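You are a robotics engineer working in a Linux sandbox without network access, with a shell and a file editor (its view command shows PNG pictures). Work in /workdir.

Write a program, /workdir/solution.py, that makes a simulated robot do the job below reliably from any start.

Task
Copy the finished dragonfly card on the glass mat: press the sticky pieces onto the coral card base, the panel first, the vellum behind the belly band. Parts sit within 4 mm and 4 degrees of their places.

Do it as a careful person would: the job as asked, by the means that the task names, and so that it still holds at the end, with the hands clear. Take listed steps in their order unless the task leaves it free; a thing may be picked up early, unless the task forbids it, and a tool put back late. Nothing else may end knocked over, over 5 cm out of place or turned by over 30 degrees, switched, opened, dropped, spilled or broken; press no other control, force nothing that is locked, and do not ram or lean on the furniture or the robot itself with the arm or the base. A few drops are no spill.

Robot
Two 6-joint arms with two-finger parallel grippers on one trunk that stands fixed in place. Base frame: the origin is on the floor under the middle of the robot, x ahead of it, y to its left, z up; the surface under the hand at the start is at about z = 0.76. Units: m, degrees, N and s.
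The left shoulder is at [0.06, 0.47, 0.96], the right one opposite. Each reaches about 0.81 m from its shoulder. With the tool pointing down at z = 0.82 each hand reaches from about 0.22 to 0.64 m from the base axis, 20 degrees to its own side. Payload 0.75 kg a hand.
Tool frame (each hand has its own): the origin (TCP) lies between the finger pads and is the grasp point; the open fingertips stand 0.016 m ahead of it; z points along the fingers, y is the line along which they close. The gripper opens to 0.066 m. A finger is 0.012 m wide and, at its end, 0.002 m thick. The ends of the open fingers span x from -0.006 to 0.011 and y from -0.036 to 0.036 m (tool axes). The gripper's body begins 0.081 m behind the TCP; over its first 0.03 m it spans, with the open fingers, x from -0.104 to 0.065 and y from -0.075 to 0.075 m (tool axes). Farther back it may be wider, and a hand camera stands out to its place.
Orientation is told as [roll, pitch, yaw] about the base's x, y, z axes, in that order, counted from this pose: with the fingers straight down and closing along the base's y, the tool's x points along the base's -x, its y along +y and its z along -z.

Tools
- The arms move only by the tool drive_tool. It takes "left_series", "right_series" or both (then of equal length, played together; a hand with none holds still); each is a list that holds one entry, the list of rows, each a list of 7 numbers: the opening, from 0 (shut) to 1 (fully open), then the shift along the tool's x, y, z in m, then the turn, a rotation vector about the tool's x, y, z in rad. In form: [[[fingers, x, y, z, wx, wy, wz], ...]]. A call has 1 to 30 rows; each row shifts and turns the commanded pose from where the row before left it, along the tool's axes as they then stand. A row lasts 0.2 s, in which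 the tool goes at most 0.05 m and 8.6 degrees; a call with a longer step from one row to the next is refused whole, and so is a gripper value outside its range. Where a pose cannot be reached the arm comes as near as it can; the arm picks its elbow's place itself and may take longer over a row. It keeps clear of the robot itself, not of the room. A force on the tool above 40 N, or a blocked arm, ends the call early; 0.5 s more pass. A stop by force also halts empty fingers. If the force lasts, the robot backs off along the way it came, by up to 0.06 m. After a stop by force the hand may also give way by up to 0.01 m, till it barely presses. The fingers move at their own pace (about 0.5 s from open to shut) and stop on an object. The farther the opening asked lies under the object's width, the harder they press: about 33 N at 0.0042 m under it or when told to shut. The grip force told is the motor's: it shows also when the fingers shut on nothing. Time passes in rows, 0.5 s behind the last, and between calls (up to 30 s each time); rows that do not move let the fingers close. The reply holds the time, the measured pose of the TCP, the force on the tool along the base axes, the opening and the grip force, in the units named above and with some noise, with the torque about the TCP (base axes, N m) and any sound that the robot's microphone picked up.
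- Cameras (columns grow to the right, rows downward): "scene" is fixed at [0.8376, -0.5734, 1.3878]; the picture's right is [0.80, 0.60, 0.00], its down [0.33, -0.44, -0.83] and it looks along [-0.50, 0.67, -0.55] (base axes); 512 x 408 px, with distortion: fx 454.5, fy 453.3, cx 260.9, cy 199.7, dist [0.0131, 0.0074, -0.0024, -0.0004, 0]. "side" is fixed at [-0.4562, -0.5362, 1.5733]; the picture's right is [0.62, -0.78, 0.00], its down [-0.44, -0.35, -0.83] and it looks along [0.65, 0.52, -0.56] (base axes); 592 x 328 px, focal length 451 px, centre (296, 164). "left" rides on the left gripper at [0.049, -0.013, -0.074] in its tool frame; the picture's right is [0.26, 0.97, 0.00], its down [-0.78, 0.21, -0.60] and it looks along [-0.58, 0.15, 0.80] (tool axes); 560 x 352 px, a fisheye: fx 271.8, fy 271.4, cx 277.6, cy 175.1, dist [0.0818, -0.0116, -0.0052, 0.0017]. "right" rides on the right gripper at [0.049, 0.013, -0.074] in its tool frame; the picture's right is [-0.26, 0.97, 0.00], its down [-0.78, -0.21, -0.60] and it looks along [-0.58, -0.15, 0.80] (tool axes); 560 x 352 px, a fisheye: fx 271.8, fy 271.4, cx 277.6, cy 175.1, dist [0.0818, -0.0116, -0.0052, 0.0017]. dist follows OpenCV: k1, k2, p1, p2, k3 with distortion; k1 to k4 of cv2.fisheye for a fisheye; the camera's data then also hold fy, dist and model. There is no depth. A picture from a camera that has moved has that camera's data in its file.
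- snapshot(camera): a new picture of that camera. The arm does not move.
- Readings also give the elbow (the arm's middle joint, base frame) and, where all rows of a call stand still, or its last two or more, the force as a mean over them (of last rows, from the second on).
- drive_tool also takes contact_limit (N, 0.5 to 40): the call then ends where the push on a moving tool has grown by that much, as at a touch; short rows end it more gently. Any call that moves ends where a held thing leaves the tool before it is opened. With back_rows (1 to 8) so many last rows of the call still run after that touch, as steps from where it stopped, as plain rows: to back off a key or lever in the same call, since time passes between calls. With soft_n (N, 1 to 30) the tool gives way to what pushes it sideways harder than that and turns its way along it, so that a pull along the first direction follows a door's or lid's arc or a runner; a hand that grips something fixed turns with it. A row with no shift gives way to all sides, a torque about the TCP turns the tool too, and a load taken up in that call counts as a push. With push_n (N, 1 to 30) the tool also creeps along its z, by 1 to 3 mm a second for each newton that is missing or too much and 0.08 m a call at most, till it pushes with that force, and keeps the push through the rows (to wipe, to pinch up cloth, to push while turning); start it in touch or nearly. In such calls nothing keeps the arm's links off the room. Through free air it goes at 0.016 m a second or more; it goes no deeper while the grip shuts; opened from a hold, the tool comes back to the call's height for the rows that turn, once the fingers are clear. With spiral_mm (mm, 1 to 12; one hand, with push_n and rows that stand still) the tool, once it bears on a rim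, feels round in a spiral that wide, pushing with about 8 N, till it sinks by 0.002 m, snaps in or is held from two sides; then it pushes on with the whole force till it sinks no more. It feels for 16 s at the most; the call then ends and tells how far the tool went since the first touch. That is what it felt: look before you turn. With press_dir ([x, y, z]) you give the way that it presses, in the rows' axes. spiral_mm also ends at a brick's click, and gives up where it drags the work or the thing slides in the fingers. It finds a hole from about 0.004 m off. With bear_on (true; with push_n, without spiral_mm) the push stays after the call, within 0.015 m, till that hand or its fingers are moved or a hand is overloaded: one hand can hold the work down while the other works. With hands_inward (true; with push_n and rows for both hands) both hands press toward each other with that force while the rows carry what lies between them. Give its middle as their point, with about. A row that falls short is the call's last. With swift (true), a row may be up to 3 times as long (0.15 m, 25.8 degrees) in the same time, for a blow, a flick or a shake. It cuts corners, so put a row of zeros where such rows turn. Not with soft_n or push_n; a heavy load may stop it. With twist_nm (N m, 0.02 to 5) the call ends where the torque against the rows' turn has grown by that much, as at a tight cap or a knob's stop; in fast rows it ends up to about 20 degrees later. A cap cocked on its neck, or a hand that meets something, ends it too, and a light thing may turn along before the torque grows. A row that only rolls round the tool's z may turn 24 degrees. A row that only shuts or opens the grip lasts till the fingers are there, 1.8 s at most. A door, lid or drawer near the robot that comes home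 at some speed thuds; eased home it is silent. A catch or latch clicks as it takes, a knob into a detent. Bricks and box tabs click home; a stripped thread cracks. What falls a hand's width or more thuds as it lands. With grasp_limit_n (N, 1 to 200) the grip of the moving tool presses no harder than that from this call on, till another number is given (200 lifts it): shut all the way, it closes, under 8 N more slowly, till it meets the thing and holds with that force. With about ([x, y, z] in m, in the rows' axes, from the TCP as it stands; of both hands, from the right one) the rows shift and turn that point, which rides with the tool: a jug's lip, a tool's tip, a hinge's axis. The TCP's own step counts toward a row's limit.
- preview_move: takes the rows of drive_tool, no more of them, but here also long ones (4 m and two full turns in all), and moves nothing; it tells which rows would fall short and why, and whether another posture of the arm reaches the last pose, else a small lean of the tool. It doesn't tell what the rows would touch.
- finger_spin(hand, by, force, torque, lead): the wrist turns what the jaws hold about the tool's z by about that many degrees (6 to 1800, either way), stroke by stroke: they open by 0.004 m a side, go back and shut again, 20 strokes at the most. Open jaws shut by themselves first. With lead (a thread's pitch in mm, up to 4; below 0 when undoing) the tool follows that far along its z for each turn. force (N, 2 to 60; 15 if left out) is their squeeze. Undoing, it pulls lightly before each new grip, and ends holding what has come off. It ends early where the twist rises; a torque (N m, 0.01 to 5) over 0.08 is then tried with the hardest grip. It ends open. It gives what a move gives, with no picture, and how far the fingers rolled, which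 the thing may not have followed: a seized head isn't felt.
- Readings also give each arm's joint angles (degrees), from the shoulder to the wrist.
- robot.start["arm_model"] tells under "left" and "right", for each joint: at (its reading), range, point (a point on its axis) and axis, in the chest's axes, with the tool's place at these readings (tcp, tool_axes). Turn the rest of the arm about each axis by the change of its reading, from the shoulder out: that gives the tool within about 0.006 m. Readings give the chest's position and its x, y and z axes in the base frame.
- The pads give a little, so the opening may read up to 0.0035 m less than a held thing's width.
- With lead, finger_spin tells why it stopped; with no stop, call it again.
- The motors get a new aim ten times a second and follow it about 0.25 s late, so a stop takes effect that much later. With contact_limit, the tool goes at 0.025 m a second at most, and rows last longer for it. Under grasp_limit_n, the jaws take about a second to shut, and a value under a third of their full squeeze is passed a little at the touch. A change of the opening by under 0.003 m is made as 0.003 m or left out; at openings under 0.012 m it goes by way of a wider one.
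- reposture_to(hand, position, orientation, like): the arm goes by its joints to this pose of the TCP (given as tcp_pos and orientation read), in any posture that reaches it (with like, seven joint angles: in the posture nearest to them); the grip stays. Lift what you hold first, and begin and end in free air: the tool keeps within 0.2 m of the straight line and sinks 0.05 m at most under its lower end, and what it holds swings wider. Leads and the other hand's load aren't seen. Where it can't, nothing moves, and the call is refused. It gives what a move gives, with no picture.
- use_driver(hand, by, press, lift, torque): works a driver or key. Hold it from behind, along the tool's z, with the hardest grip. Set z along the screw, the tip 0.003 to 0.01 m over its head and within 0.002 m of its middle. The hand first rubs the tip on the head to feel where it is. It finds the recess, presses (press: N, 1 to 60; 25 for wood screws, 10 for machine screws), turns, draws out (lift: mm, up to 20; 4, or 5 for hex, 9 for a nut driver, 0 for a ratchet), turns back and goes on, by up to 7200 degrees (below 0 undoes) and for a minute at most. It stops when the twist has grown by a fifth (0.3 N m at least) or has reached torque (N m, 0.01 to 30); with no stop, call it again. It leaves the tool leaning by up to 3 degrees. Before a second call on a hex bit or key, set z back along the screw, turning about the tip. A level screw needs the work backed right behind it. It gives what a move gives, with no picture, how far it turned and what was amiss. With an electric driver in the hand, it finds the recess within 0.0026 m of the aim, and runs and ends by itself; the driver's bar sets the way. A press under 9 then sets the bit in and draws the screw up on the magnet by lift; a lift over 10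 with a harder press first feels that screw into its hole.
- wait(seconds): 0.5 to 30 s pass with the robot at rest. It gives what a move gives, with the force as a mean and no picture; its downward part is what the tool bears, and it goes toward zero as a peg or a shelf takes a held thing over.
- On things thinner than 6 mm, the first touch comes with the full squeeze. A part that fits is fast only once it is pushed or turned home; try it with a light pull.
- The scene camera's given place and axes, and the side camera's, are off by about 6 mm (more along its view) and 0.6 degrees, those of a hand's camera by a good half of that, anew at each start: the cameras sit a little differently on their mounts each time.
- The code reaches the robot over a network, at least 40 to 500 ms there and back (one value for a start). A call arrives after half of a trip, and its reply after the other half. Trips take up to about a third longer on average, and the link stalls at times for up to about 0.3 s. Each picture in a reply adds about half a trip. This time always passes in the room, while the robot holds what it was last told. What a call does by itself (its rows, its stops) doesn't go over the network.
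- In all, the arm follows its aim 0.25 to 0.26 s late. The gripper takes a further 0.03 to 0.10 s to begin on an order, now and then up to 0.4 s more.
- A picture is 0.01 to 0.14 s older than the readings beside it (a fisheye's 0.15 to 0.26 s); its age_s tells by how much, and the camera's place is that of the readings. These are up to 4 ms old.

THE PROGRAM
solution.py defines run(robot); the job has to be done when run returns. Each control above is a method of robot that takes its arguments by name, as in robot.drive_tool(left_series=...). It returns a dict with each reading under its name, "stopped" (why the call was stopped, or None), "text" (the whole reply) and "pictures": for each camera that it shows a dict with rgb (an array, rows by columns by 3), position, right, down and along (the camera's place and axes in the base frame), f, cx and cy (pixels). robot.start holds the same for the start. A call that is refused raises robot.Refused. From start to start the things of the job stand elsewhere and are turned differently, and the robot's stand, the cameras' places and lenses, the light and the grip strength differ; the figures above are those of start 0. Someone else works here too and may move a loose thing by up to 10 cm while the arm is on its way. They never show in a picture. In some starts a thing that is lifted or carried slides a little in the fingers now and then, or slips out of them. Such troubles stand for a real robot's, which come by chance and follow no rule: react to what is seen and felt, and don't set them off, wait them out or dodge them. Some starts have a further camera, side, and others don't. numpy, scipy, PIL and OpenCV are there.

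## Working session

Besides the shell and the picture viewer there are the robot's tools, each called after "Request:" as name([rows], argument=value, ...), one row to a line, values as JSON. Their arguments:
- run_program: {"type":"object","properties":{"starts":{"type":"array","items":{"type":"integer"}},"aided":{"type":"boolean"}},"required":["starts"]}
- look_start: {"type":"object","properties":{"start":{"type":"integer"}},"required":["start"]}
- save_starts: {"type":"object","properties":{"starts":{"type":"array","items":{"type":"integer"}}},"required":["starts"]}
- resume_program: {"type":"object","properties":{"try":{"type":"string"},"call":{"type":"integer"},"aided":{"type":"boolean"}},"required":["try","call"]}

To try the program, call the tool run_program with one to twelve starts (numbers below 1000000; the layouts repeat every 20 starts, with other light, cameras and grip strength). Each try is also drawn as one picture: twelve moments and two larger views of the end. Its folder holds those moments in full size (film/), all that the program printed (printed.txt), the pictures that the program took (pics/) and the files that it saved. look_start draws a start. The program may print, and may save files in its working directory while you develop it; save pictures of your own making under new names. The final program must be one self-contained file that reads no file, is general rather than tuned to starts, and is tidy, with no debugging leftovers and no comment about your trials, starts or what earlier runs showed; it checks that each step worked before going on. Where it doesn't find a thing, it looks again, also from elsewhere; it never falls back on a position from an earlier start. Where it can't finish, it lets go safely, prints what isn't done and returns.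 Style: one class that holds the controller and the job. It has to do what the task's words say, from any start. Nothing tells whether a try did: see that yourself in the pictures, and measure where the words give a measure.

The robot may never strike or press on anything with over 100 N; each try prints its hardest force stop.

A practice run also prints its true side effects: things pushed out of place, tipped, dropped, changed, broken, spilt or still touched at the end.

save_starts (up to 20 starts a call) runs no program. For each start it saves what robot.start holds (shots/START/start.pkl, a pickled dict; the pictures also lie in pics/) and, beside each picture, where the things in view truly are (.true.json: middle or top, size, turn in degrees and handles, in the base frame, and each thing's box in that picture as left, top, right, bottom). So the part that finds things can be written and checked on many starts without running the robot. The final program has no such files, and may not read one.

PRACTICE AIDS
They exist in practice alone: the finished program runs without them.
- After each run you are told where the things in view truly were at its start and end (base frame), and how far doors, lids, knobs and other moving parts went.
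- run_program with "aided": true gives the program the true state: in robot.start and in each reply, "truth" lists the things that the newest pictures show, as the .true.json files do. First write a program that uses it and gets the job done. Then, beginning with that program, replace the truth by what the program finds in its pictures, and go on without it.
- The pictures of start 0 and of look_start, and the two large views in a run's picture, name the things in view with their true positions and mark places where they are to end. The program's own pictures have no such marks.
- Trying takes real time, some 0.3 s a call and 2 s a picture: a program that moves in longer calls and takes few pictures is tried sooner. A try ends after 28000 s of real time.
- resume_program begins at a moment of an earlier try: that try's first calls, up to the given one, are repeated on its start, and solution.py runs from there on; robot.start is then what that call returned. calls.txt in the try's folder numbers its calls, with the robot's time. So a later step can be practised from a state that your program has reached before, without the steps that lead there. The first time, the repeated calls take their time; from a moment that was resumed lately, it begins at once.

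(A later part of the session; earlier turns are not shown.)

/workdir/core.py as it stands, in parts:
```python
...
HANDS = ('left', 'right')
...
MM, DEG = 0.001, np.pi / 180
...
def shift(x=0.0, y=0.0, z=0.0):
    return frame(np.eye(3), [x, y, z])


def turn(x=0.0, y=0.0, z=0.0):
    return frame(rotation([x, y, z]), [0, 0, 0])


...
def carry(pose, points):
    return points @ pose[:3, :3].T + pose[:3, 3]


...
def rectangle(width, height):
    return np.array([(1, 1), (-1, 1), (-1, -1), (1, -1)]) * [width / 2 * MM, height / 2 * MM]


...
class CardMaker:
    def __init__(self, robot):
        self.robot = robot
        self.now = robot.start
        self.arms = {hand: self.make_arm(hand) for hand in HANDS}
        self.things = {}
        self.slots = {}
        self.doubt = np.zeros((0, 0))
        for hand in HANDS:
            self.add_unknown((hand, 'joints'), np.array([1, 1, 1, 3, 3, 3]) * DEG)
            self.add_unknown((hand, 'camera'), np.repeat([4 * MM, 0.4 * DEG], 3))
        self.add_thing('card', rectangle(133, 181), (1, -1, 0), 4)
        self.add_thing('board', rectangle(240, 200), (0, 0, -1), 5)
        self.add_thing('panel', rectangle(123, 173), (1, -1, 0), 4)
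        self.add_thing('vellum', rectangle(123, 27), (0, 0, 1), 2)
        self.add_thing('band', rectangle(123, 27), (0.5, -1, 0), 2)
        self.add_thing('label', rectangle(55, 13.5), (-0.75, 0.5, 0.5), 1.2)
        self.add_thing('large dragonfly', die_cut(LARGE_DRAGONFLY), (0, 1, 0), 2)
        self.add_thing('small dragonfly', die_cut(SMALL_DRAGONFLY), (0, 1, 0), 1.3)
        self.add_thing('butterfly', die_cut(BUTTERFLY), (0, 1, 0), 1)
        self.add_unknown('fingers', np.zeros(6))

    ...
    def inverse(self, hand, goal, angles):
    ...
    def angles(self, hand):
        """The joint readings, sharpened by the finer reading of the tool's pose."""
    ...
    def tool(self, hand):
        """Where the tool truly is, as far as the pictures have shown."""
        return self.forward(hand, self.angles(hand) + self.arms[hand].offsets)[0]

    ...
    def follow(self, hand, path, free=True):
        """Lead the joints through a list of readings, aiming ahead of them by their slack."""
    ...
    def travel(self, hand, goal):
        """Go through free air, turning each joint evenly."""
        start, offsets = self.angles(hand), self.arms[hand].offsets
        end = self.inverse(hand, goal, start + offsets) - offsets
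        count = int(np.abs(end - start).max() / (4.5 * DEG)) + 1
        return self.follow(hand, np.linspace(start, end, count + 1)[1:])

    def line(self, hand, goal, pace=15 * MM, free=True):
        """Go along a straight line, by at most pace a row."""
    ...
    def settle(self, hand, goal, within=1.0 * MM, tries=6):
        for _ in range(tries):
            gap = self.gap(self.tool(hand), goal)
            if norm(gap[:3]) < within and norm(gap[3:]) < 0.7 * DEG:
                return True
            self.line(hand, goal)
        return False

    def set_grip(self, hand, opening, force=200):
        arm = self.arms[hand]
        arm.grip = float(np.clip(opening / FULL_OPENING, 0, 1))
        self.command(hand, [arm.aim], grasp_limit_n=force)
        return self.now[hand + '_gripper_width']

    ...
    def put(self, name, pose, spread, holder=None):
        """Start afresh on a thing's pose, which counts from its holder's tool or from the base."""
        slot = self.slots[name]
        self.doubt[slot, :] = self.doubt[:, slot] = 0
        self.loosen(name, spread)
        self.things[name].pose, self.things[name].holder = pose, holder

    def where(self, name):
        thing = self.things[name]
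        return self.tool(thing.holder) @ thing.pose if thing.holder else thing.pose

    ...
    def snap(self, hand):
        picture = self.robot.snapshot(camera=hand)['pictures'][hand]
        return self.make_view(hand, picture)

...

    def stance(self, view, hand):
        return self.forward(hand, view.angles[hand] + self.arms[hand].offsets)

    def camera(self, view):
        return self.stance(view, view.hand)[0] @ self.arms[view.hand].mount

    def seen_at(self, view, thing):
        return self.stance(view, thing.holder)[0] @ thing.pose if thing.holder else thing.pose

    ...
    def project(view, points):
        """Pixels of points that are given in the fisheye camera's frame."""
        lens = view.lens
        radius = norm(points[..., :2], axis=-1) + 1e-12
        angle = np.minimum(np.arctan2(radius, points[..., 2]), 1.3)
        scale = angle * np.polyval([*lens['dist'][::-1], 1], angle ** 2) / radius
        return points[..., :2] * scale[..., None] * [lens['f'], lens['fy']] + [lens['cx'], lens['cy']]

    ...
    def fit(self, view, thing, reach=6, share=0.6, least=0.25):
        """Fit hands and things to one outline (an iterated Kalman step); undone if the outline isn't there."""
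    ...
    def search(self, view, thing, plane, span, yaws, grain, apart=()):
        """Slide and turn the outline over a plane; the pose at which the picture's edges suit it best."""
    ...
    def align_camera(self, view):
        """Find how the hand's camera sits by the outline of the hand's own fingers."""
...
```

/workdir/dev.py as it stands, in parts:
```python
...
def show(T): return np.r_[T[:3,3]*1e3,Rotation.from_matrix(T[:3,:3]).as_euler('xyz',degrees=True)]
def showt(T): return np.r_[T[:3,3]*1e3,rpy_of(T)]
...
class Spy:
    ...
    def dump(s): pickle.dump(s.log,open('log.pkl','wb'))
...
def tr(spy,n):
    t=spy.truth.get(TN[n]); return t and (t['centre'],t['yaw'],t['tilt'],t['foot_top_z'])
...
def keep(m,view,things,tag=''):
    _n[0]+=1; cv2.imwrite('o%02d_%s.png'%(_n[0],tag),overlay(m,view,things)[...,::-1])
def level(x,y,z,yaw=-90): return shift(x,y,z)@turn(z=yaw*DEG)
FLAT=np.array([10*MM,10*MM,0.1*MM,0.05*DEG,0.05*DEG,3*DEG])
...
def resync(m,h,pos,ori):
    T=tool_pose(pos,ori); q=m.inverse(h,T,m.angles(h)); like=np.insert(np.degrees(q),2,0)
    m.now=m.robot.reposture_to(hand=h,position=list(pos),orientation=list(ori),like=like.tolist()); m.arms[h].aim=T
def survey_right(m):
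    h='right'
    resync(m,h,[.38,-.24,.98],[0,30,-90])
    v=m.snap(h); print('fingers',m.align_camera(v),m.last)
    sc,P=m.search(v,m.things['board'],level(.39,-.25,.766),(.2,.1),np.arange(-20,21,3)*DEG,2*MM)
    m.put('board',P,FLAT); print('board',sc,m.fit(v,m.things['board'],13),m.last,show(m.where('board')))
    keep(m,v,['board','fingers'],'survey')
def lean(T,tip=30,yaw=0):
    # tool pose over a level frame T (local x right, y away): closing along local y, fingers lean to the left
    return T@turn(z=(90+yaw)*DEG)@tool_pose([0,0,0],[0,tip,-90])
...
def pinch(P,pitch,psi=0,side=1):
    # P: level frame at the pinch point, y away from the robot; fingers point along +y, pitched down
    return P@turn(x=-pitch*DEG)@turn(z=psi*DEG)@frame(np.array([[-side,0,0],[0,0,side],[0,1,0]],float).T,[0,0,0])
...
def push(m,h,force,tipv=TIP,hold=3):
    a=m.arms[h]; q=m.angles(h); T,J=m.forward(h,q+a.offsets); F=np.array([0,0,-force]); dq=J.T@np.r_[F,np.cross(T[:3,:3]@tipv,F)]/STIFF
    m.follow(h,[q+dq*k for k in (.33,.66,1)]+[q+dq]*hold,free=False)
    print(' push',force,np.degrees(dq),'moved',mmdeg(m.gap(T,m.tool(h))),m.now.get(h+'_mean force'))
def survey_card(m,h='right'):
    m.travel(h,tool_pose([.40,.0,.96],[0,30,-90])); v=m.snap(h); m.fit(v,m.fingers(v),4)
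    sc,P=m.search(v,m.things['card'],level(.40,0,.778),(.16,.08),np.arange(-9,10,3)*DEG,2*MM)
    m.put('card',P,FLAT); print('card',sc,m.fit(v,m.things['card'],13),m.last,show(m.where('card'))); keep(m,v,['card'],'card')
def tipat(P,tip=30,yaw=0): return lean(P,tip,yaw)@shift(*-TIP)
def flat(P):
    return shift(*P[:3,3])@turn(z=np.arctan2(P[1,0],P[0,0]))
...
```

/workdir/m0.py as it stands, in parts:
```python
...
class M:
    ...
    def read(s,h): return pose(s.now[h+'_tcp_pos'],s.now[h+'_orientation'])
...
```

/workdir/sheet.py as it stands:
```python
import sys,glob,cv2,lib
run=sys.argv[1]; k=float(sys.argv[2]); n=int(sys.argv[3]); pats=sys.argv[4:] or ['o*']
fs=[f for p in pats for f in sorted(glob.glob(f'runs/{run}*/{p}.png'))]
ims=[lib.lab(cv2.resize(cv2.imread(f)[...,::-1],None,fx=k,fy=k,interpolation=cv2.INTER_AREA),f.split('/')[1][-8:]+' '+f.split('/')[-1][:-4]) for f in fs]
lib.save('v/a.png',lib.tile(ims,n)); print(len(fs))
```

Request:
run_program(starts=[0], aided=true)

```text
start 0: the program ran to its end; ended at 118 s after 72 calls; force stops 0; side effects: none; picture: runs/013_start0/film.png
truly, at the start (base frame, m): embossed coral panel middle [0.377, 0.284, 0.799], turned -90.0 degrees; vellum strip middle [0.296, -0.127, 0.782], turned -95.0 degrees; pearled belly band middle [0.351, -0.132, 0.783], turned -95.0 degrees; sentiment label middle [0.401, -0.192, 0.783], turned -95.0 degrees; die-cut butterfly middle [0.312, -0.227, 0.784], turned -95.0 degrees; small dragonfly middle [0.45, -0.194, 0.784], turned -95.0 degrees; large dragonfly middle [0.432, -0.088, 0.784], turned -95.0 degrees; topper board middle [0.371, -0.134, 0.771], turned -95.0 degrees; coral card base middle [0.385, 0.1, 0.777], turned -90.0 degrees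; card platform middle [0.385, 0.1, 0.769], turned -90.0 degrees; yellow blending tool middle [0.56, -0.255, 0.796], turned -90.0 degrees; pink dye pad lid middle [0.586, -0.105, 0.778], turned -67.0 degrees; pink dye ink pad middle [0.586, -0.105, 0.773], turned -67.0 degrees; coral dye pad lid middle [0.602, -0.143, 0.778], turned -67.0 degrees; panel board middle [0.377, 0.284, 0.779], turned -90.0 degrees; coral dye ink pad middle [0.602, -0.143, 0.773], turned -67.0 degrees
truly, at the end (base frame, m): embossed coral panel middle [0.377, 0.284, 0.799], turned -90.0 degrees; vellum strip middle [0.297, -0.127, 0.782], turned -95.0 degrees; pearled belly band middle [0.352, -0.132, 0.783], turned -95.0 degrees; sentiment label middle [0.385, 0.066, 0.779], turned -90.0 degrees; die-cut butterfly middle [0.313, -0.227, 0.784], turned -95.0 degrees; small dragonfly middle [0.45, -0.194, 0.784], turned -95.0 degrees; large dragonfly middle [0.432, -0.088, 0.784], turned -95.0 degrees; coral card base middle [0.385, 0.101, 0.777], turned -90.0 degrees; card platform middle [0.385, 0.1, 0.769], turned -90.0 degrees; topper board middle [0.371, -0.134, 0.771], turned -95.0 degrees; panel board middle [0.377, 0.284, 0.779], turned -90.0 degrees; orange card flap middle [0.634, 0.026, 0.768], turned to -0.0 degrees (shut 0.0, open 178.0); pink dye pad lid middle [0.586, -0.105, 0.778], turned -67.0 degrees; pink dye ink pad middle [0.586, -0.105, 0.773], turned -67.0 degrees; orange greeting card middle [0.676, 0.012, 0.767], turned -112.0 degrees; coral dye pad lid middle [0.602, -0.143, 0.778], turned -67.0 degrees
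truly, parts that move: orange card flap turns from 0 (shut) to 178 (open) degrees: -0 at the start, -0 to -0 on the way, -0 at the end
fingers True (92, 102, 102)
board 0.3220837712287903 True (87, 89, 176) [ 365.11 -134.97  766.     -0.      0.    -94.76]
card 0.6324230432510376 True (122, 123, 156) [383.75  95.15 778.    -0.     0.   -89.33]
label hover True (113, 113, 113) [ 402.34 -192.49  784.41   -0.     -0.    -95.07]
 down [-0.   -0.11 -0.39 -0.12 -0.12 -0.08]
 grip 0.0129 5.8
 lifted False (38, 72, 113) [ 403.43 -194.35  808.71    0.31    0.    -95.1 ] 0.0129 ([0.404, -0.194, 0.808], -95.0, 0, [0.807, 0.809])
 over True (41, 43, 156) True (55, 70, 113)
 down [-1.37 -0.87  0.06 -0.26  0.26 -0.04]
 laid True (113, 113, 113) [ 1.03 -1.53 -0.22 -0.    0.   -0.03] ([0.384, 0.065, 0.779], -90.0, 0, [0.778, 0.78])
label hover True (113, 113, 113) [384.18  63.68 780.72  -0.     0.01 -89.86]
 down [ 0.67 -0.53  0.17 -0.12 -0.12 -0.34]
 grip 0.0131 3.6
 lifted True (51, 71, 113) [385.32  64.36 804.31   0.33   1.05 -89.53] 0.0131 ([0.385, 0.066, 0.803], -90.0, 0, [0.802, 0.804])
 over True (43, 43, 156) True (61, 73, 113)
 down [-0.2  -0.37  0.25 -0.05  0.14 -0.1 ]
 laid True (113, 113, 113) [ 0.35  0.01 -0.18 -0.    0.   -0.07] ([0.385, 0.066, 0.779], -90.0, 0, [0.778, 0.78])
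 touch [-0.27  0.67  0.3   0.15  0.06 -0.2 ] None
 push 1 [ 0.    0.27  0.09 -0.33  0.1   0.  ] moved [ 0.2   0.12 -0.37  0.1  -0.05 -0.12] [4.97, 3.89, 9.35]
label hover True (113, 113, 113) [385.73  64.59 780.74  -0.     0.   -89.88]
 down [ 0.42 -0.21 -0.21  0.05  0.06  0.07]
 grip 0.0219 1.3
 lifted False (11, 50, 113) [386.01  67.   807.26   0.35   0.27 -89.95] 0.0 ([0.385, 0.066, 0.779], -90.0, 0, [0.778, 0.78])
```

```bash
cd /workdir && cat >> dev.py <<'EOF'
def hook(P,theta,phi,opening,radius=.123,L=.010,gap=0):
    # P: the panel lying flat (top face); its left edge is raised by theta about a line radius to the right of it
    E=P@shift(x=-.0615+radius*(1-np.cos(theta*DEG)),z=-.002+radius*np.sin(theta*DEG))@turn(z=-90*DEG)
    return pinch(E,phi,0,-1)@shift(-.0034,-opening/2+gap,-(.0157-L))
def route(m,h,poses,free=True):
    off=m.arms[h].offsets; q=m.angles(h)+off; path=[]
    for T in poses: q=m.inverse(h,T,q); path.append(q-off)
    return m.follow(h,path,free)
def both(m,tag,things=('panel','card')):
    for h in HANDS: keep(m,m.snap(h),things,tag+h)
    print(tag,tr(m.robot,'panel'),m.now['left_gripper_width'],m.now['left_grasp_force'])
EOF
cat > e10.py <<'EOF'
def run(robot):
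    spy=Spy(robot); m=CardMaker(spy); spy.m=m; h='left'
    try:
        resync(m,'left',[.39,.27,.99],[0,30,90])
        survey_right(m); survey_card(m)
        v=m.snap(h); print('fingers',m.align_camera(v),m.last)
        sc,P=m.search(v,m.things['panel'],level(.39,.24,.8),(.16,.08),np.arange(-21,22,3)*DEG,2*MM,['card'])
        m.put('panel',P,FLAT); print('panel',sc,m.fit(v,m.things['panel'],13),m.last,show(m.where('panel'))); keep(m,v,['panel','card'],'panel')
        m.travel('right',lean(m.where('card')@shift(.09,0,.16),40))
        P=m.where('panel'); m.travel(h,lean(P@shift(0,0,.13),30,180)); v=m.snap(h); print(m.fit(v,m.things['panel'],9),m.last)
        d=.024; R=.111
        m.travel(h,shift(y=.02,z=.07)@hook(P,0,40,d)); v=m.snap(h); print(m.fit(v,m.things['panel'],9),m.last); keep(m,v,['panel','card'],'side')
        m.set_grip(h,d); P=m.where('panel')
        m.line(h,hook(P,0,32,d,R,L=-.012,gap=.005)); v=m.snap(h); print(m.fit(v,m.things['panel'],6),m.last); keep(m,v,['panel','card'],'near'); P=m.where('panel'); print(show(P),np.degrees(m.angles(h)))
        m.settle(h,hook(P,0,32,d,R,L=-.008,gap=.003)); m.line(h,hook(P,0,32,d,R,gap=.002),5*MM); m.settle(h,hook(P,0,32,d,R,gap=.002)); both(m,'in')
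        route(m,h,[hook(P,t,32,d,R) for t in np.linspace(0,18,9)]); both(m,'tilt')
        m.set_grip(h,0,5); both(m,'pinch')
        T=hook(P,32,32,.002,R); m.line(h,shift(z=.03)@T,6*MM); m.set_grip(h,0,15)
        m.put('panel',inv(T)@P@shift(x=R-.0615,z=-.002)@turn(y=32*DEG)@shift(x=.0615-R,z=.002),[.004,.004,.001,2*DEG,2*DEG,3*DEG],h); both(m,'lift')
        C=lambda:m.where('card')@shift(z=.002)
        tilted=lambda dz:C()@shift(x=.0615,z=-.002+dz)@turn(y=32*DEG)@shift(x=-.0615,z=.002)@inv(m.things['panel'].pose)
        m.line(h,tilted(.05),25*MM); m.line(h,tilted(.012))
        v=m.snap('right'); print(m.fit(v,m.things['card'],6),m.last,m.fit(v,m.things['panel'],13),m.last,show(m.things['panel'].pose)); keep(m,v,['panel','card'],'over')
        m.settle(h,tilted(.006)); m.line(h,tilted(0),3*MM); both(m,'touch')
        edge=carry(m.things['panel'].pose,np.array([-.0615,0,-.002])); print('edge',edge*1e3)
        P=C()@shift(y=edge[0]-.0034 if 0 else 0); L=.0157-edge[2]; d=.02
        m.set_grip(h,d); both(m,'open')
        route(m,h,[hook(P,32+(5-32)*t,32+18*t,d,L=L) for t in np.linspace(0,1,16)]); both(m,'low')
        m.line(h,P@shift(x=-.016,z=0)@inv(P)@m.tool(h),2*MM); both(m,'out')
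        m.line(h,shift(y=.02,z=.08)@m.tool(h)); m.put('panel',C(),FLAT*[.3,.3,1,1,1,1])
        v=m.snap('right'); print(m.fit(v,m.things['card'],4),m.last,m.fit(v,m.things['panel'],4),m.last,show(inv(m.where('card'))@m.where('panel'))); keep(m,v,['panel','card'],'end')
    finally: spy.dump()
EOF
cat core.py dev.py e10.py > solution.py
```

```text
(no output)
```

Request:
run_program(starts=[0], aided=true)

```text
start 0: the program ran to its end; ended at 84 s after 54 calls; force stops 0; side effects: dc panel is still touched; picture: runs/014_start0/film.png
truly, at the start (base frame, m): embossed coral panel middle [0.377, 0.284, 0.799], turned -90.0 degrees; vellum strip middle [0.296, -0.127, 0.782], turned -95.0 degrees; pearled belly band middle [0.351, -0.132, 0.783], turned -95.0 degrees; sentiment label middle [0.401, -0.192, 0.783], turned -95.0 degrees; die-cut butterfly middle [0.312, -0.227, 0.784], turned -95.0 degrees; small dragonfly middle [0.45, -0.194, 0.784], turned -95.0 degrees; large dragonfly middle [0.432, -0.088, 0.784], turned -95.0 degrees; topper board middle [0.371, -0.134, 0.771], turned -95.0 degrees; coral card base middle [0.385, 0.1, 0.777], turned -90.0 degrees; card platform middle [0.385, 0.1, 0.769], turned -90.0 degrees; yellow blending tool middle [0.56, -0.255, 0.796], turned -90.0 degrees; pink dye pad lid middle [0.586, -0.105, 0.778], turned -67.0 degrees; pink dye ink pad middle [0.586, -0.105, 0.773], turned -67.0 degrees; coral dye pad lid middle [0.602, -0.143, 0.778], turned -67.0 degrees; panel board middle [0.377, 0.284, 0.779], turned -90.0 degrees; coral dye ink pad middle [0.602, -0.143, 0.773], turned -67.0 degrees
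truly, at the end (base frame, m): embossed coral panel middle [0.384, 0.158, 0.824], turned -87.0 degrees; vellum strip middle [0.296, -0.127, 0.782], turned -95.0 degrees; pearled belly band middle [0.351, -0.132, 0.783], turned -95.0 degrees; sentiment label middle [0.401, -0.192, 0.783], turned -95.0 degrees; die-cut butterfly middle [0.312, -0.227, 0.784], turned -95.0 degrees; small dragonfly middle [0.45, -0.194, 0.784], turned -95.0 degrees; large dragonfly middle [0.432, -0.088, 0.784], turned -95.0 degrees; panel board middle [0.377, 0.284, 0.779], turned -90.0 degrees; coral card base middle [0.385, 0.1, 0.777], turned -90.0 degrees; card platform middle [0.385, 0.1, 0.769], turned -90.0 degrees; topper board middle [0.371, -0.134, 0.771], turned -95.0 degrees; pink dye pad lid middle [0.586, -0.105, 0.778], turned -67.0 degrees; pink dye ink pad middle [0.586, -0.105, 0.773], turned -67.0 degrees; orange card flap middle [0.634, 0.026, 0.768], turned to -0.0 degrees (shut 0.0, open 178.0); coral dye pad lid middle [0.602, -0.143, 0.778], turned -67.0 degrees; coral dye ink pad middle [0.602, -0.143, 0.773], turned -67.0 degrees
truly, parts that move: leaf folder flap turns from 0 (shut) to 178 (open) degrees: -0 at the start, -0 to -0 on the way, -0 at the end; flower folder flap turns from 0 (shut) to 178 (open) degrees: -0 at the start, -0 to -0 on the way, -0 at the end; orange card flap turns from 0 (shut) to 178 (open) degrees: -0 at the start, -0 to -0 on the way, -0 at the end; peach card blank front turns from 0 (shut) to 178 (open) degrees: 2.4 at the start, 2.4 to 2.4 on the way, 2.4 at the end; dragonfly greeting card front turns from 0 (shut) to 178 (open) degrees: -0 at the start, -0 to -0 on the way, -0 at the end
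fingers True (92, 102, 102)
board 0.3226328194141388 True (87, 89, 176) [ 364.79 -134.11  766.     -0.      0.    -94.81]
card 0.6383281946182251 True (122, 123, 156) [382.1   95.85 778.    -0.     0.   -89.25]
fingers True (77, 102, 102)
panel 0.6978100538253784 True (120, 120, 148) [378.09 282.14 800.     0.     0.   -92.73]
True (115, 115, 148)
True (99, 99, 148)
True (64, 66, 148)
[382.26 281.24 800.01  -0.01   0.01 -90.34] [-10.59  29.5  124.21  63.11  67.82 -63.9 ]
in ([0.377, 0.284, 0.799], -90.0, 0, [0.798, 0.8]) 0.0238 0.1
tilt ([0.377, 0.28, 0.814], -90.0, 19, [0.792, 0.835]) 0.0238 0.1
pinch ([0.377, 0.276, 0.817], -90.0, 26, [0.79, 0.845]) 0.0023 7.3
lift ([0.377, 0.276, 0.855], -90.0, 33, [0.821, 0.89]) 0.0013 15.0
False (46, 141, 156) True (66, 99, 148) [  4.53  -1.31  67.02 174.27 -85.61 -86.59]
touch ([0.385, 0.092, 0.815], -89.0, 34, [0.777, 0.852]) 0.0015 15.2
edge [4.33 5.39 5.85]
open ([0.385, 0.095, 0.809], -89.0, 30, [0.777, 0.841]) 0.0205 0.0
low ([0.384, 0.102, 0.784], -89.0, 5, [0.777, 0.791]) 0.0205 0.1
out ([0.384, 0.118, 0.784], -88.0, 6, [0.777, 0.792]) 0.0205 0.0
False (81, 141, 156) False (65, 134, 148) [ 0.  0.  2.  0.  0. -0.]
```

```bash
cd /workdir && python sheet.py 014 .45 4 'o0[3-9]*' 'o1*' 'o2*'
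```

```text
21
```

View /workdir/v/a.png

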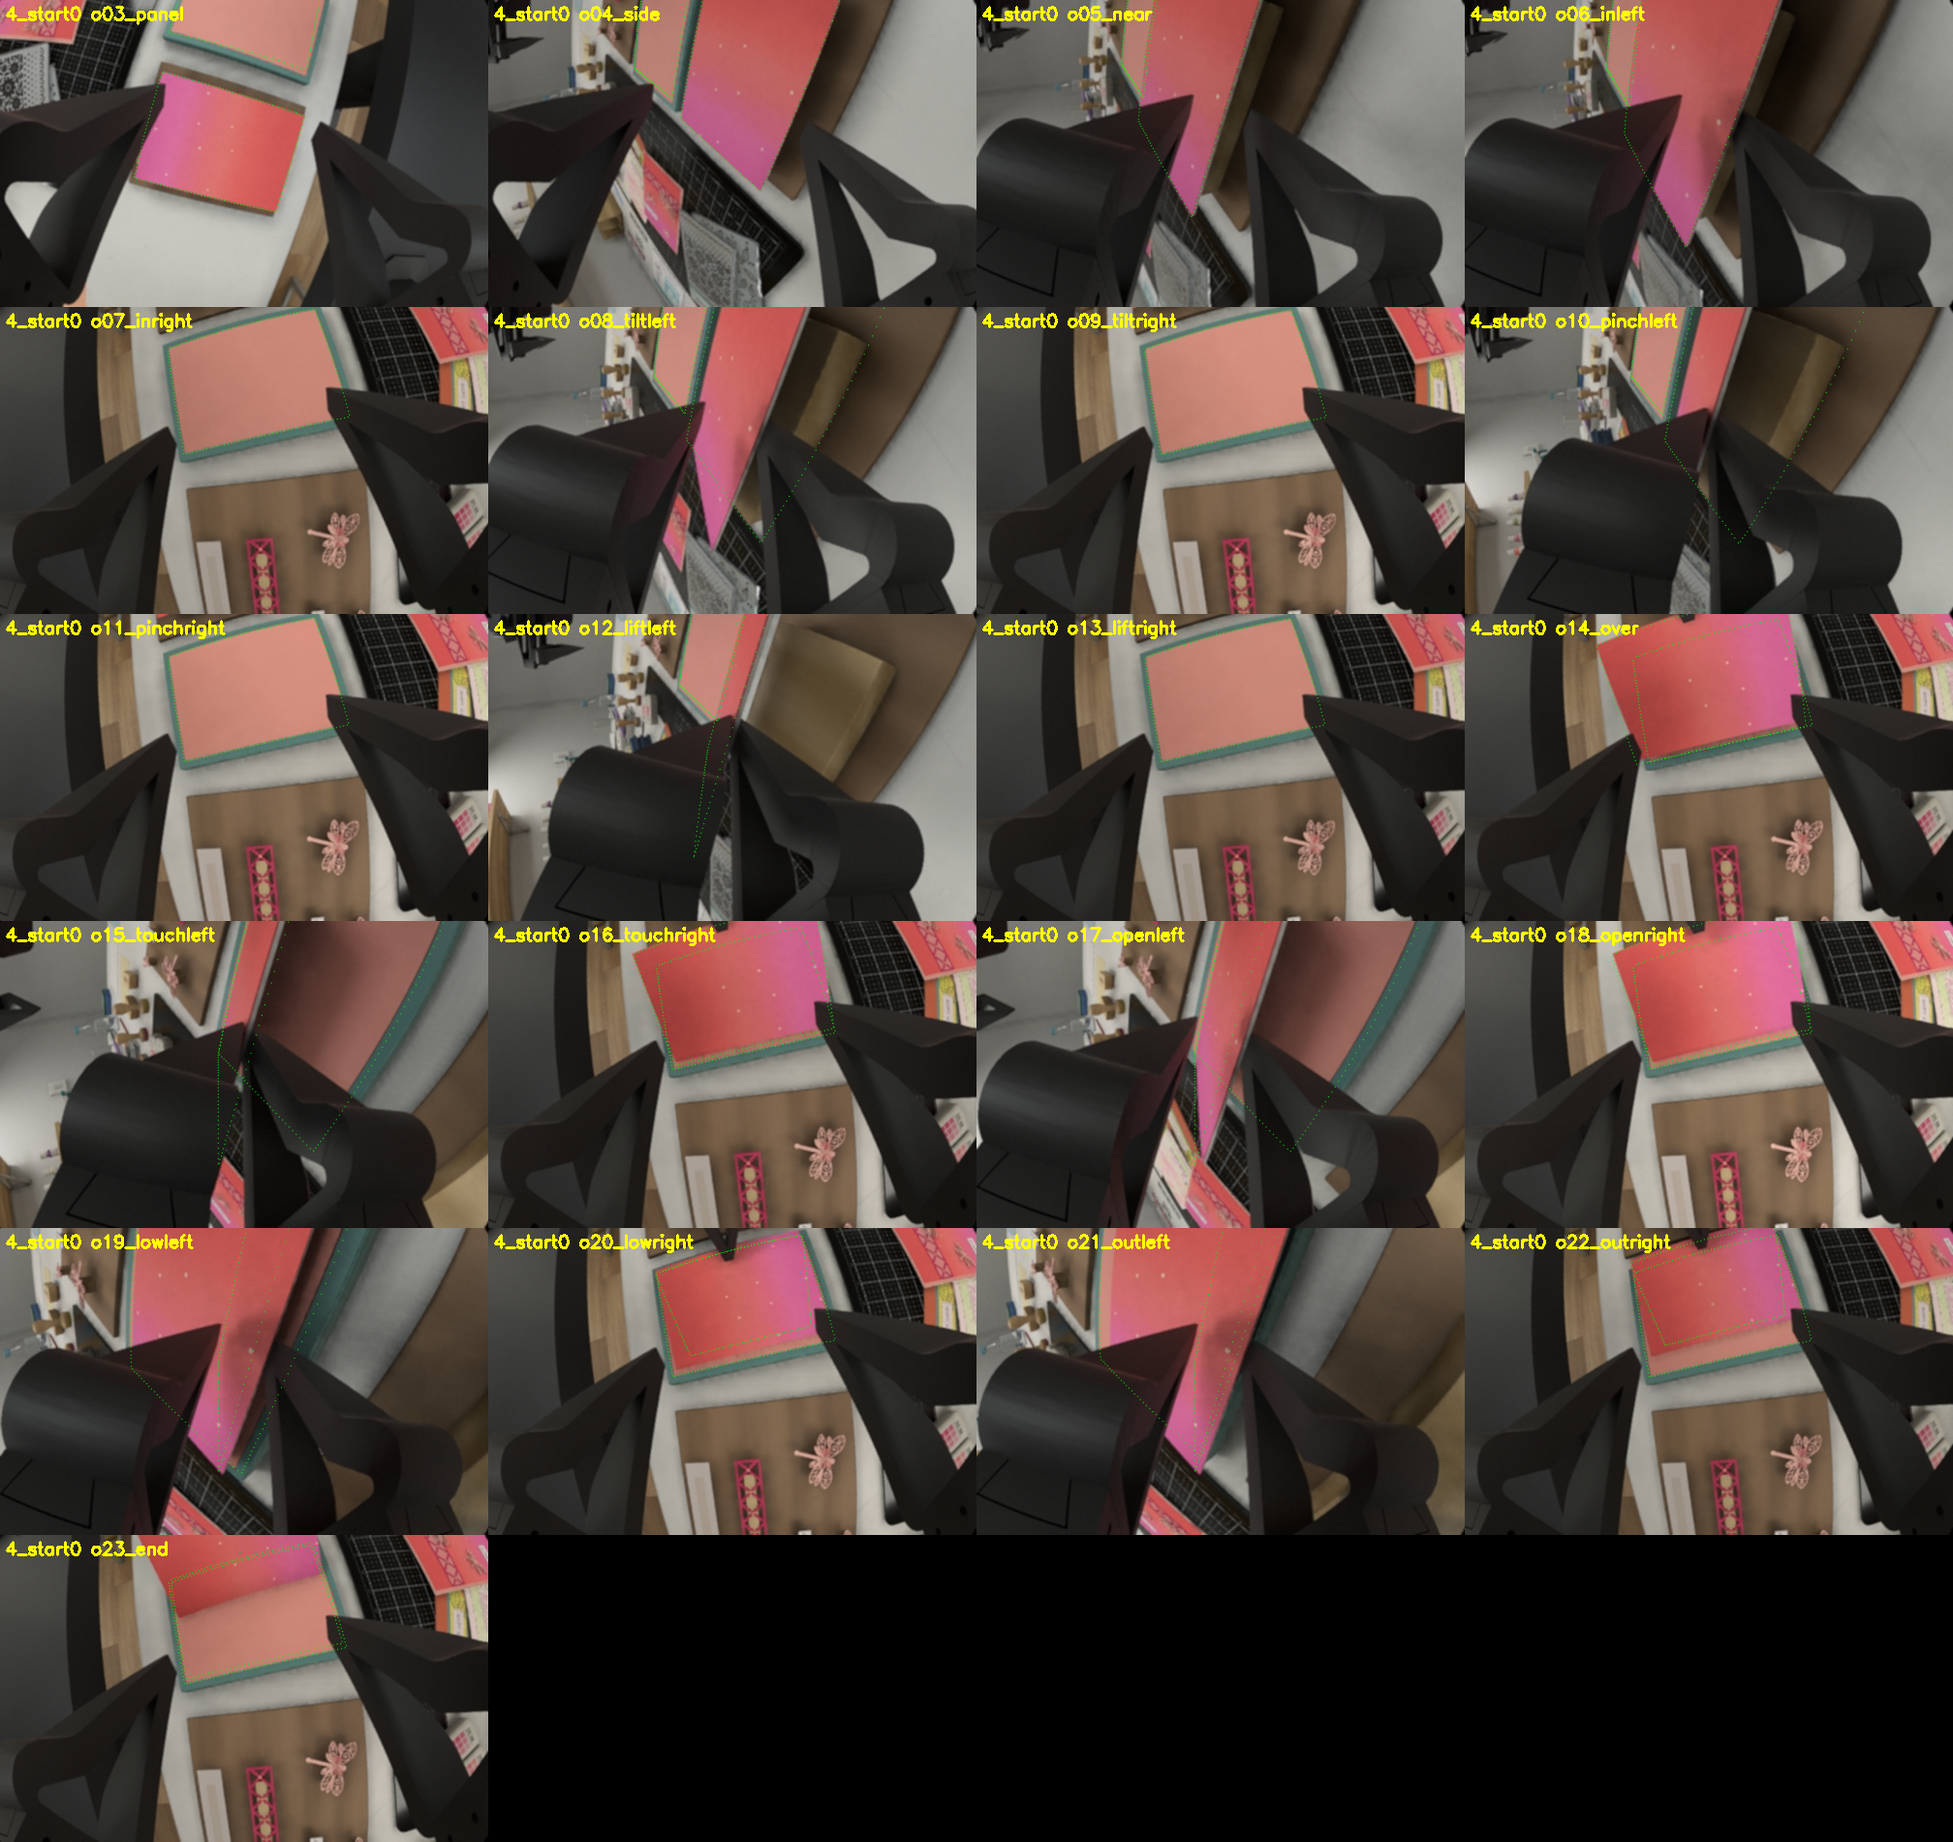

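```bash
cd /workdir && python - <<'EOF'
s=open('core.py').read()
s=s.replace("rectangle(123, 173), (1, -1, 0)","rectangle(123, 173), (0.5, -1, 0)").replace("rectangle(133, 181), (1, -1, 0)","rectangle(133, 181), (1, -0.5, 0)")
open('core.py','w').write(s)
s=open('e10.py').read()
s=s.replace("shift(.09,0,.16),40","shift(.10,0,.15),52")
a=s.index("        v=m.snap('right'); print(m.fit(v,m.things['card'],6)"); b=s.index("    finally")
s=s[:a]+'''        m.settle(h,tilted(.006)); m.line(h,tilted(0),3*MM); both(m,'touch')
        P=C(); d=.02; L=.01
        m.set_grip(h,d)
        route(m,h,[hook(P,32+(5-32)*t,32+18*t,d,L=L) for t in np.linspace(0,1,16)]); print(tr(spy,'panel'))
        for d in (.03,.04,.05,.06):
            m.arms[h].grip=d/.066; route(m,h,[hook(P,5,50,d,L=L)]*2)
        both(m,'low')
        for phi in (56,62,68,74):
            route(m,h,[hook(P,5.3,phi-k,d,L=L) for k in (4,2,0)]); m.snap('right'); print(phi,tr(spy,'panel'))
        both(m,'steep')
        for i in range(4):
            m.line(h,shift(y=.003)@m.tool(h),2*MM);  m.snap('right'); print(tr(spy,'panel'))
        both(m,'out')
        m.line(h,shift(y=.02,z=.08)@m.tool(h)); m.put('panel',C(),FLAT*[.3,.3,1,1,1,1])
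        v=m.snap('right'); print(m.fit(v,m.things['card'],4),m.last,m.fit(v,m.things['panel'],4),m.last,show(inv(m.where('card'))@m.where('panel'))); keep(m,v,['panel','card'],'end')
'''+s[b:]
s=s.replace("; both(m,'in')","").replace("; both(m,'tilt')","").replace("; both(m,'pinch')","").replace("; both(m,'lift')","")
open('e10.py','w').write(s)
EOF
cat core.py dev.py e10.py > solution.py
```

```text
(no output)
```

Request:
run_program(starts=[0], aided=true)

```text
start 0: the program ran to its end; ended at 95 s after 61 calls; force stops 0; side effects: none; picture: runs/015_start0/film.png
truly, at the start (base frame, m): embossed coral panel middle [0.377, 0.284, 0.799], turned -90.0 degrees; vellum strip middle [0.296, -0.127, 0.782], turned -95.0 degrees; pearled belly band middle [0.351, -0.132, 0.783], turned -95.0 degrees; sentiment label middle [0.401, -0.192, 0.783], turned -95.0 degrees; die-cut butterfly middle [0.312, -0.227, 0.784], turned -95.0 degrees; small dragonfly middle [0.45, -0.194, 0.784], turned -95.0 degrees; large dragonfly middle [0.432, -0.088, 0.784], turned -95.0 degrees; topper board middle [0.371, -0.134, 0.771], turned -95.0 degrees; coral card base middle [0.385, 0.1, 0.777], turned -90.0 degrees; card platform middle [0.385, 0.1, 0.769], turned -90.0 degrees; yellow blending tool middle [0.56, -0.255, 0.796], turned -90.0 degrees; pink dye pad lid middle [0.586, -0.105, 0.778], turned -67.0 degrees; pink dye ink pad middle [0.586, -0.105, 0.773], turned -67.0 degrees; coral dye pad lid middle [0.602, -0.143, 0.778], turned -67.0 degrees; panel board middle [0.377, 0.284, 0.779], turned -90.0 degrees; coral dye ink pad middle [0.602, -0.143, 0.773], turned -67.0 degrees
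truly, at the end (base frame, m): embossed coral panel middle [0.377, 0.284, 0.799], turned -90.0 degrees; vellum strip middle [0.296, -0.127, 0.782], turned -95.0 degrees; pearled belly band middle [0.351, -0.132, 0.783], turned -95.0 degrees; sentiment label middle [0.401, -0.192, 0.783], turned -95.0 degrees; die-cut butterfly middle [0.312, -0.227, 0.784], turned -95.0 degrees; small dragonfly middle [0.45, -0.194, 0.784], turned -95.0 degrees; large dragonfly middle [0.432, -0.088, 0.784], turned -95.0 degrees; coral card base middle [0.385, 0.1, 0.777], turned -90.0 degrees; card platform middle [0.385, 0.1, 0.769], turned -90.0 degrees; panel board middle [0.377, 0.284, 0.779], turned -90.0 degrees; topper board middle [0.371, -0.134, 0.771], turned -95.0 degrees; pink dye pad lid middle [0.586, -0.105, 0.778], turned -67.0 degrees; pink dye ink pad middle [0.586, -0.105, 0.773], turned -67.0 degrees; coral dye pad lid middle [0.602, -0.143, 0.778], turned -67.0 degrees; orange card flap middle [0.634, 0.026, 0.768], turned to -0.0 degrees (shut 0.0, open 178.0); coral dye ink pad middle [0.602, -0.143, 0.773], turned -67.0 degrees
truly, parts that move: leaf folder flap turns from 0 (shut) to 178 (open) degrees: -0 at the start, -0 to -0 on the way, -0 at the end; flower folder flap turns from 0 (shut) to 178 (open) degrees: -0 at the start, -0 to -0 on the way, -0 at the end; orange card flap turns from 0 (shut) to 178 (open) degrees: -0 at the start, -0 to -0 on the way, -0 at the end; peach card blank front turns from 0 (shut) to 178 (open) degrees: 2.4 at the start, 2.4 to 2.4 on the way, 2.4 at the end; dragonfly greeting card front turns from 0 (shut) to 178 (open) degrees: -0 at the start, -0 to -0 on the way, -0 at the end
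fingers True (92, 102, 102)
board 0.32716941833496094 True (88, 89, 176) [ 364.75 -132.83  766.      0.      0.    -95.24]
card 0.6431736946105957 True (123, 124, 156) [382.68  94.81 778.    -0.     0.   -89.19]
fingers True (78, 102, 102)
panel 0.6126531958580017 True (105, 120, 148) [393.02 283.38 800.02  -0.     0.01 -93.85]
True (92, 113, 148)
True (57, 90, 148)
False (9, 65, 148)
[369.   280.73 800.03  -0.03  -0.   -98.36] [-10.12  30.1  114.41  56.05  72.59 -53.02]
touch ([0.377, 0.284, 0.799], -90.0, 0, [0.798, 0.8]) 0.0 8.0
([0.377, 0.284, 0.799], -90.0, 0, [0.798, 0.8])
low ([0.377, 0.284, 0.799], -90.0, 0, [0.798, 0.8]) 0.06 0.1
56 ([0.377, 0.284, 0.799], -90.0, 0, [0.798, 0.8])
62 ([0.377, 0.284, 0.799], -90.0, 0, [0.798, 0.8])
68 ([0.377, 0.284, 0.799], -90.0, 0, [0.798, 0.8])
74 ([0.377, 0.284, 0.799], -90.0, 0, [0.798, 0.8])
steep ([0.377, 0.284, 0.799], -90.0, 0, [0.798, 0.8]) 0.06 0.0
([0.377, 0.284, 0.799], -90.0, 0, [0.798, 0.8])
([0.377, 0.284, 0.799], -90.0, 0, [0.798, 0.8])
([0.377, 0.284, 0.799], -90.0, 0, [0.798, 0.8])
([0.377, 0.284, 0.799], -90.0, 0, [0.798, 0.8])
out ([0.377, 0.284, 0.799], -90.0, 0, [0.798, 0.8]) 0.06 0.0
True (134, 136, 156) False (68, 128, 148) [ 1.84 -1.11  1.99  0.   -0.01  0.19]
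```

```bash
cd /workdir && sed -i "s/rectangle(123, 173), (0.5, -1, 0)/rectangle(123, 173), (1, -1, 0)/" core.py && sed -i "s/^        C=lambda:m.where('card')/        m.things['panel'].colour=np.float32([.3,-1,0]); C=lambda:m.where('card')/" e10.py && cat core.py dev.py e10.py > solution.py
```

```text
(no output)
```

Request:
run_program(starts=[0], aided=true)

```text
start 0: the program ran to its end; ended at 97 s after 62 calls; force stops 0; side effects: dc panel is still touched; picture: runs/016_start0/film.png
truly, at the start (base frame, m): embossed coral panel middle [0.377, 0.284, 0.799], turned -90.0 degrees; vellum strip middle [0.296, -0.127, 0.782], turned -95.0 degrees; pearled belly band middle [0.351, -0.132, 0.783], turned -95.0 degrees; sentiment label middle [0.401, -0.192, 0.783], turned -95.0 degrees; die-cut butterfly middle [0.312, -0.227, 0.784], turned -95.0 degrees; small dragonfly middle [0.45, -0.194, 0.784], turned -95.0 degrees; large dragonfly middle [0.432, -0.088, 0.784], turned -95.0 degrees; topper board middle [0.371, -0.134, 0.771], turned -95.0 degrees; coral card base middle [0.385, 0.1, 0.777], turned -90.0 degrees; card platform middle [0.385, 0.1, 0.769], turned -90.0 degrees; yellow blending tool middle [0.56, -0.255, 0.796], turned -90.0 degrees; pink dye pad lid middle [0.586, -0.105, 0.778], turned -67.0 degrees; pink dye ink pad middle [0.586, -0.105, 0.773], turned -67.0 degrees; coral dye pad lid middle [0.602, -0.143, 0.778], turned -67.0 degrees; panel board middle [0.377, 0.284, 0.779], turned -90.0 degrees; coral dye ink pad middle [0.602, -0.143, 0.773], turned -67.0 degrees
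truly, at the end (base frame, m): embossed coral panel middle [0.383, 0.152, 0.824], turned -86.0 degrees; vellum strip middle [0.296, -0.127, 0.782], turned -95.0 degrees; pearled belly band middle [0.351, -0.132, 0.783], turned -95.0 degrees; sentiment label middle [0.401, -0.192, 0.783], turned -95.0 degrees; die-cut butterfly middle [0.312, -0.227, 0.784], turned -95.0 degrees; small dragonfly middle [0.45, -0.194, 0.784], turned -95.0 degrees; large dragonfly middle [0.432, -0.088, 0.784], turned -95.0 degrees; coral card base middle [0.385, 0.1, 0.777], turned -90.0 degrees; card platform middle [0.385, 0.1, 0.769], turned -90.0 degrees; panel board middle [0.378, 0.284, 0.779], turned -90.0 degrees; topper board middle [0.371, -0.134, 0.771], turned -95.0 degrees; pink dye pad lid middle [0.586, -0.105, 0.778], turned -67.0 degrees; pink dye ink pad middle [0.586, -0.105, 0.773], turned -67.0 degrees; coral dye pad lid middle [0.602, -0.143, 0.778], turned -67.0 degrees; orange card flap middle [0.634, 0.026, 0.768], turned to -0.0 degrees (shut 0.0, open 178.0); coral dye ink pad middle [0.602, -0.143, 0.773], turned -67.0 degrees
truly, parts that move: leaf folder flap turns from 0 (shut) to 178 (open) degrees: -0 at the start, -0 to -0 on the way, -0 at the end; flower folder flap turns from 0 (shut) to 178 (open) degrees: -0 at the start, -0 to -0 on the way, -0 at the end; orange card flap turns from 0 (shut) to 178 (open) degrees: -0 at the start, -0 to -0 on the way, -0 at the end; dragonfly greeting card front turns from 0 (shut) to 178 (open) degrees: -0 at the start, -0 to -0 on the way, -0 at the end
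fingers True (92, 102, 102)
board 0.32716941833496094 True (88, 89, 176) [ 364.75 -132.83  766.      0.      0.    -95.24]
card 0.6416918039321899 True (122, 122, 156) [383.17  95.3  778.    -0.     0.   -89.31]
fingers True (78, 102, 102)
panel 0.6968663334846497 True (120, 120, 148) [377.89 282.26 800.     0.     0.   -92.72]
True (114, 116, 148)
True (97, 97, 148)
True (65, 66, 148)
[381.82 281.   800.    -0.     0.01 -90.32] [-10.58  29.43 124.18  62.94  67.92 -63.49]
touch ([0.381, 0.088, 0.812], -88.0, 32, [0.779, 0.846]) 0.0013 14.5
([0.381, 0.097, 0.784], -88.0, 5, [0.777, 0.79])
low ([0.381, 0.097, 0.784], -88.0, 6, [0.777, 0.791]) 0.0604 0.0
56 ([0.381, 0.096, 0.785], -88.0, 6, [0.777, 0.793])
62 ([0.381, 0.097, 0.784], -88.0, 5, [0.777, 0.79])
68 ([0.382, 0.098, 0.785], -88.0, 6, [0.777, 0.792])
74 ([0.382, 0.097, 0.784], -88.0, 5, [0.777, 0.791])
steep ([0.382, 0.097, 0.784], -88.0, 5, [0.777, 0.791]) 0.0604 0.0
([0.382, 0.101, 0.784], -88.0, 5, [0.777, 0.79])
([0.381, 0.104, 0.784], -88.0, 5, [0.777, 0.79])
([0.381, 0.108, 0.784], -87.0, 5, [0.777, 0.79])
([0.381, 0.111, 0.783], -87.0, 5, [0.777, 0.789])
out ([0.381, 0.112, 0.783], -87.0, 5, [0.777, 0.79]) 0.0604 0.1
False (72, 136, 156) False (40, 128, 148) [ 0.  0.  2.  0.  0. -0.]
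```

```bash
cd /workdir && python - <<'EOF'
s=open('core.py').read()
s=s.replace('''    def stance(self''','''    def without(self, view, *names):
        """The same view, with what these things cover left out."""
        clear = view.clear.copy()
        for thing in (self.things[name] for name in names):
            pixels = self.project(view, carry(inv(self.camera(view)) @ self.seen_at(view, thing), thing.points))
            cv2.fillPoly(clear, [np.int32(pixels + 0.5)], 0)
        return SimpleNamespace(**{**vars(view), 'clear': clear})

    def stance(self''')
open('core.py','w').write(s)
EOF
cat >> dev.py <<'EOF'
def panel_low(m,spy):
    h='left'
    resync(m,'left',[.39,.27,.99],[0,30,90])
    survey_right(m); survey_card(m)
    v=m.snap(h); print('fingers',m.align_camera(v),m.last)
    sc,P=m.search(v,m.things['panel'],level(.39,.24,.8),(.16,.08),np.arange(-21,22,3)*DEG,2*MM,['card'])
    m.put('panel',P,FLAT); print('panel',sc,m.fit(v,m.things['panel'],13),m.last,m.fit(v,m.things['card'],9),m.last,show(m.where('panel')))
    m.travel('right',lean(m.where('card')@shift(.10,0,.15),52))
    P=m.where('panel'); m.travel(h,lean(P@shift(0.05,0,.13),30,180)); v=m.snap(h); print(m.fit(v,m.things['panel'],9),m.last,m.fit(m.without(v,'panel'),m.things['card'],6),m.last)
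    d=.024; R=.111
    m.travel(h,shift(y=.02,z=.07)@hook(P,0,40,d)); v=m.snap(h); print(m.fit(v,m.things['panel'],9),m.last)
    m.set_grip(h,d); P=m.where('panel')
    m.line(h,hook(P,0,32,d,R,L=-.012,gap=.005)); v=m.snap(h); print(m.fit(v,m.things['panel'],6),m.last); P=m.where('panel'); print(show(P))
    m.settle(h,hook(P,0,32,d,R,L=-.008,gap=.003)); m.line(h,hook(P,0,32,d,R,gap=.002),5*MM); m.settle(h,hook(P,0,32,d,R,gap=.002))
    route(m,h,[hook(P,t,32,d,R) for t in np.linspace(0,18,9)])
    m.set_grip(h,0,5)
    T=hook(P,32,32,.002,R); m.line(h,shift(z=.03)@T,6*MM); m.set_grip(h,0,15)
    m.put('panel',inv(T)@P@shift(x=R-.0615,z=-.002)@turn(y=32*DEG)@shift(x=.0615-R,z=.002),[.003,.002,.0005,1*DEG,1*DEG,2*DEG],h)
    m.things['panel'].colour=np.float32([.3,-1,0]); C=lambda:m.where('card')@shift(z=.002)
    tilted=lambda dz:C()@shift(x=.0615,z=-.002+dz)@turn(y=32*DEG)@shift(x=-.0615,z=.002)@inv(m.things['panel'].pose)
    m.line(h,tilted(.05),25*MM); m.line(h,tilted(.008))
    for i in range(2):
        v=m.snap('right'); print(m.fit(m.without(v,'panel'),m.things['card'],4),m.last,m.fit(v,m.things['panel'],9-5*i),m.last,show(inv(C())@m.where('panel')),tr(spy,'panel')); keep(m,v,['panel','card'],'over')
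        m.settle(h,tilted(.004))
    m.line(h,tilted(0),3*MM)
    edge=carry(m.things['panel'].pose,np.array([-.0615,0,-.002])); print('edge',edge*1e3)
    P=C()@shift(y=-(edge[0]-.0034)*0); L=.0157-edge[2]; d=.02
    m.set_grip(h,d)
    th=np.degrees(np.arcsin((L*np.sin(50*DEG)+.002)/.123))
    route(m,h,[hook(P,32+(th-32)*t,32+18*t,d,L=L) for t in np.linspace(0,1,16)])
    m.put('panel',C()@shift(x=.0615,z=-.002)@turn(y=th*DEG)@shift(x=-.0615,z=.002),[.002,.002,.0005,.2*DEG,.5*DEG,2*DEG])
    v=m.snap('right'); print('low',m.fit(m.without(v,'panel'),m.things['card'],4),m.last,m.fit(v,m.things['panel'],4),m.last,show(inv(C())@m.where('panel')),tr(spy,'panel')); keep(m,v,['panel','card'],'low')
EOF
cat > e11.py <<'EOF'
def run(robot):
    spy=Spy(robot); m=CardMaker(spy); spy.m=m; h='left'
    try:
        panel_low(m,spy)
        r='right'; m.set_grip(r,0,5); G=lambda dz:tipat(flat(m.where('panel')@shift(x=.052))@shift(z=dz),35)
        m.travel(r,G(.03)); m.line(r,G(.01)); v=m.snap(r); print(m.fit(m.without(v,'panel'),m.things['card'],4),m.last,m.fit(v,m.things['panel'],4),m.last,show(inv(m.where('card'))@m.where('panel'))); keep(m,v,['panel','card'],'hold')
        m.settle(r,G(.004)); m.line(r,G(-.001),2*MM,free=False); push(m,r,2); both(m,'held')
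        for i in range(4):
            m.line(h,shift(y=.004)@m.tool(h),2*MM);  m.snap('right'); print(tr(spy,'panel'),m.now['left_ft_force'],showt(m.tool(h)))
        both(m,'out')
        m.line(h,shift(y=.02,z=.08)@m.tool(h)); m.line(r,G(.05)); m.put('panel',m.where('card')@shift(z=.002),FLAT*[.3,.3,1,1,1,1])
        v=m.snap('right'); print(m.fit(v,m.things['card'],4),m.last,m.fit(v,m.things['panel'],4),m.last,show(inv(m.where('card'))@m.where('panel')),tr(spy,'panel')); keep(m,v,['panel','card'],'end')
    finally: spy.dump()
EOF
cat core.py dev.py e11.py > solution.py
```

```text
(no output)
```

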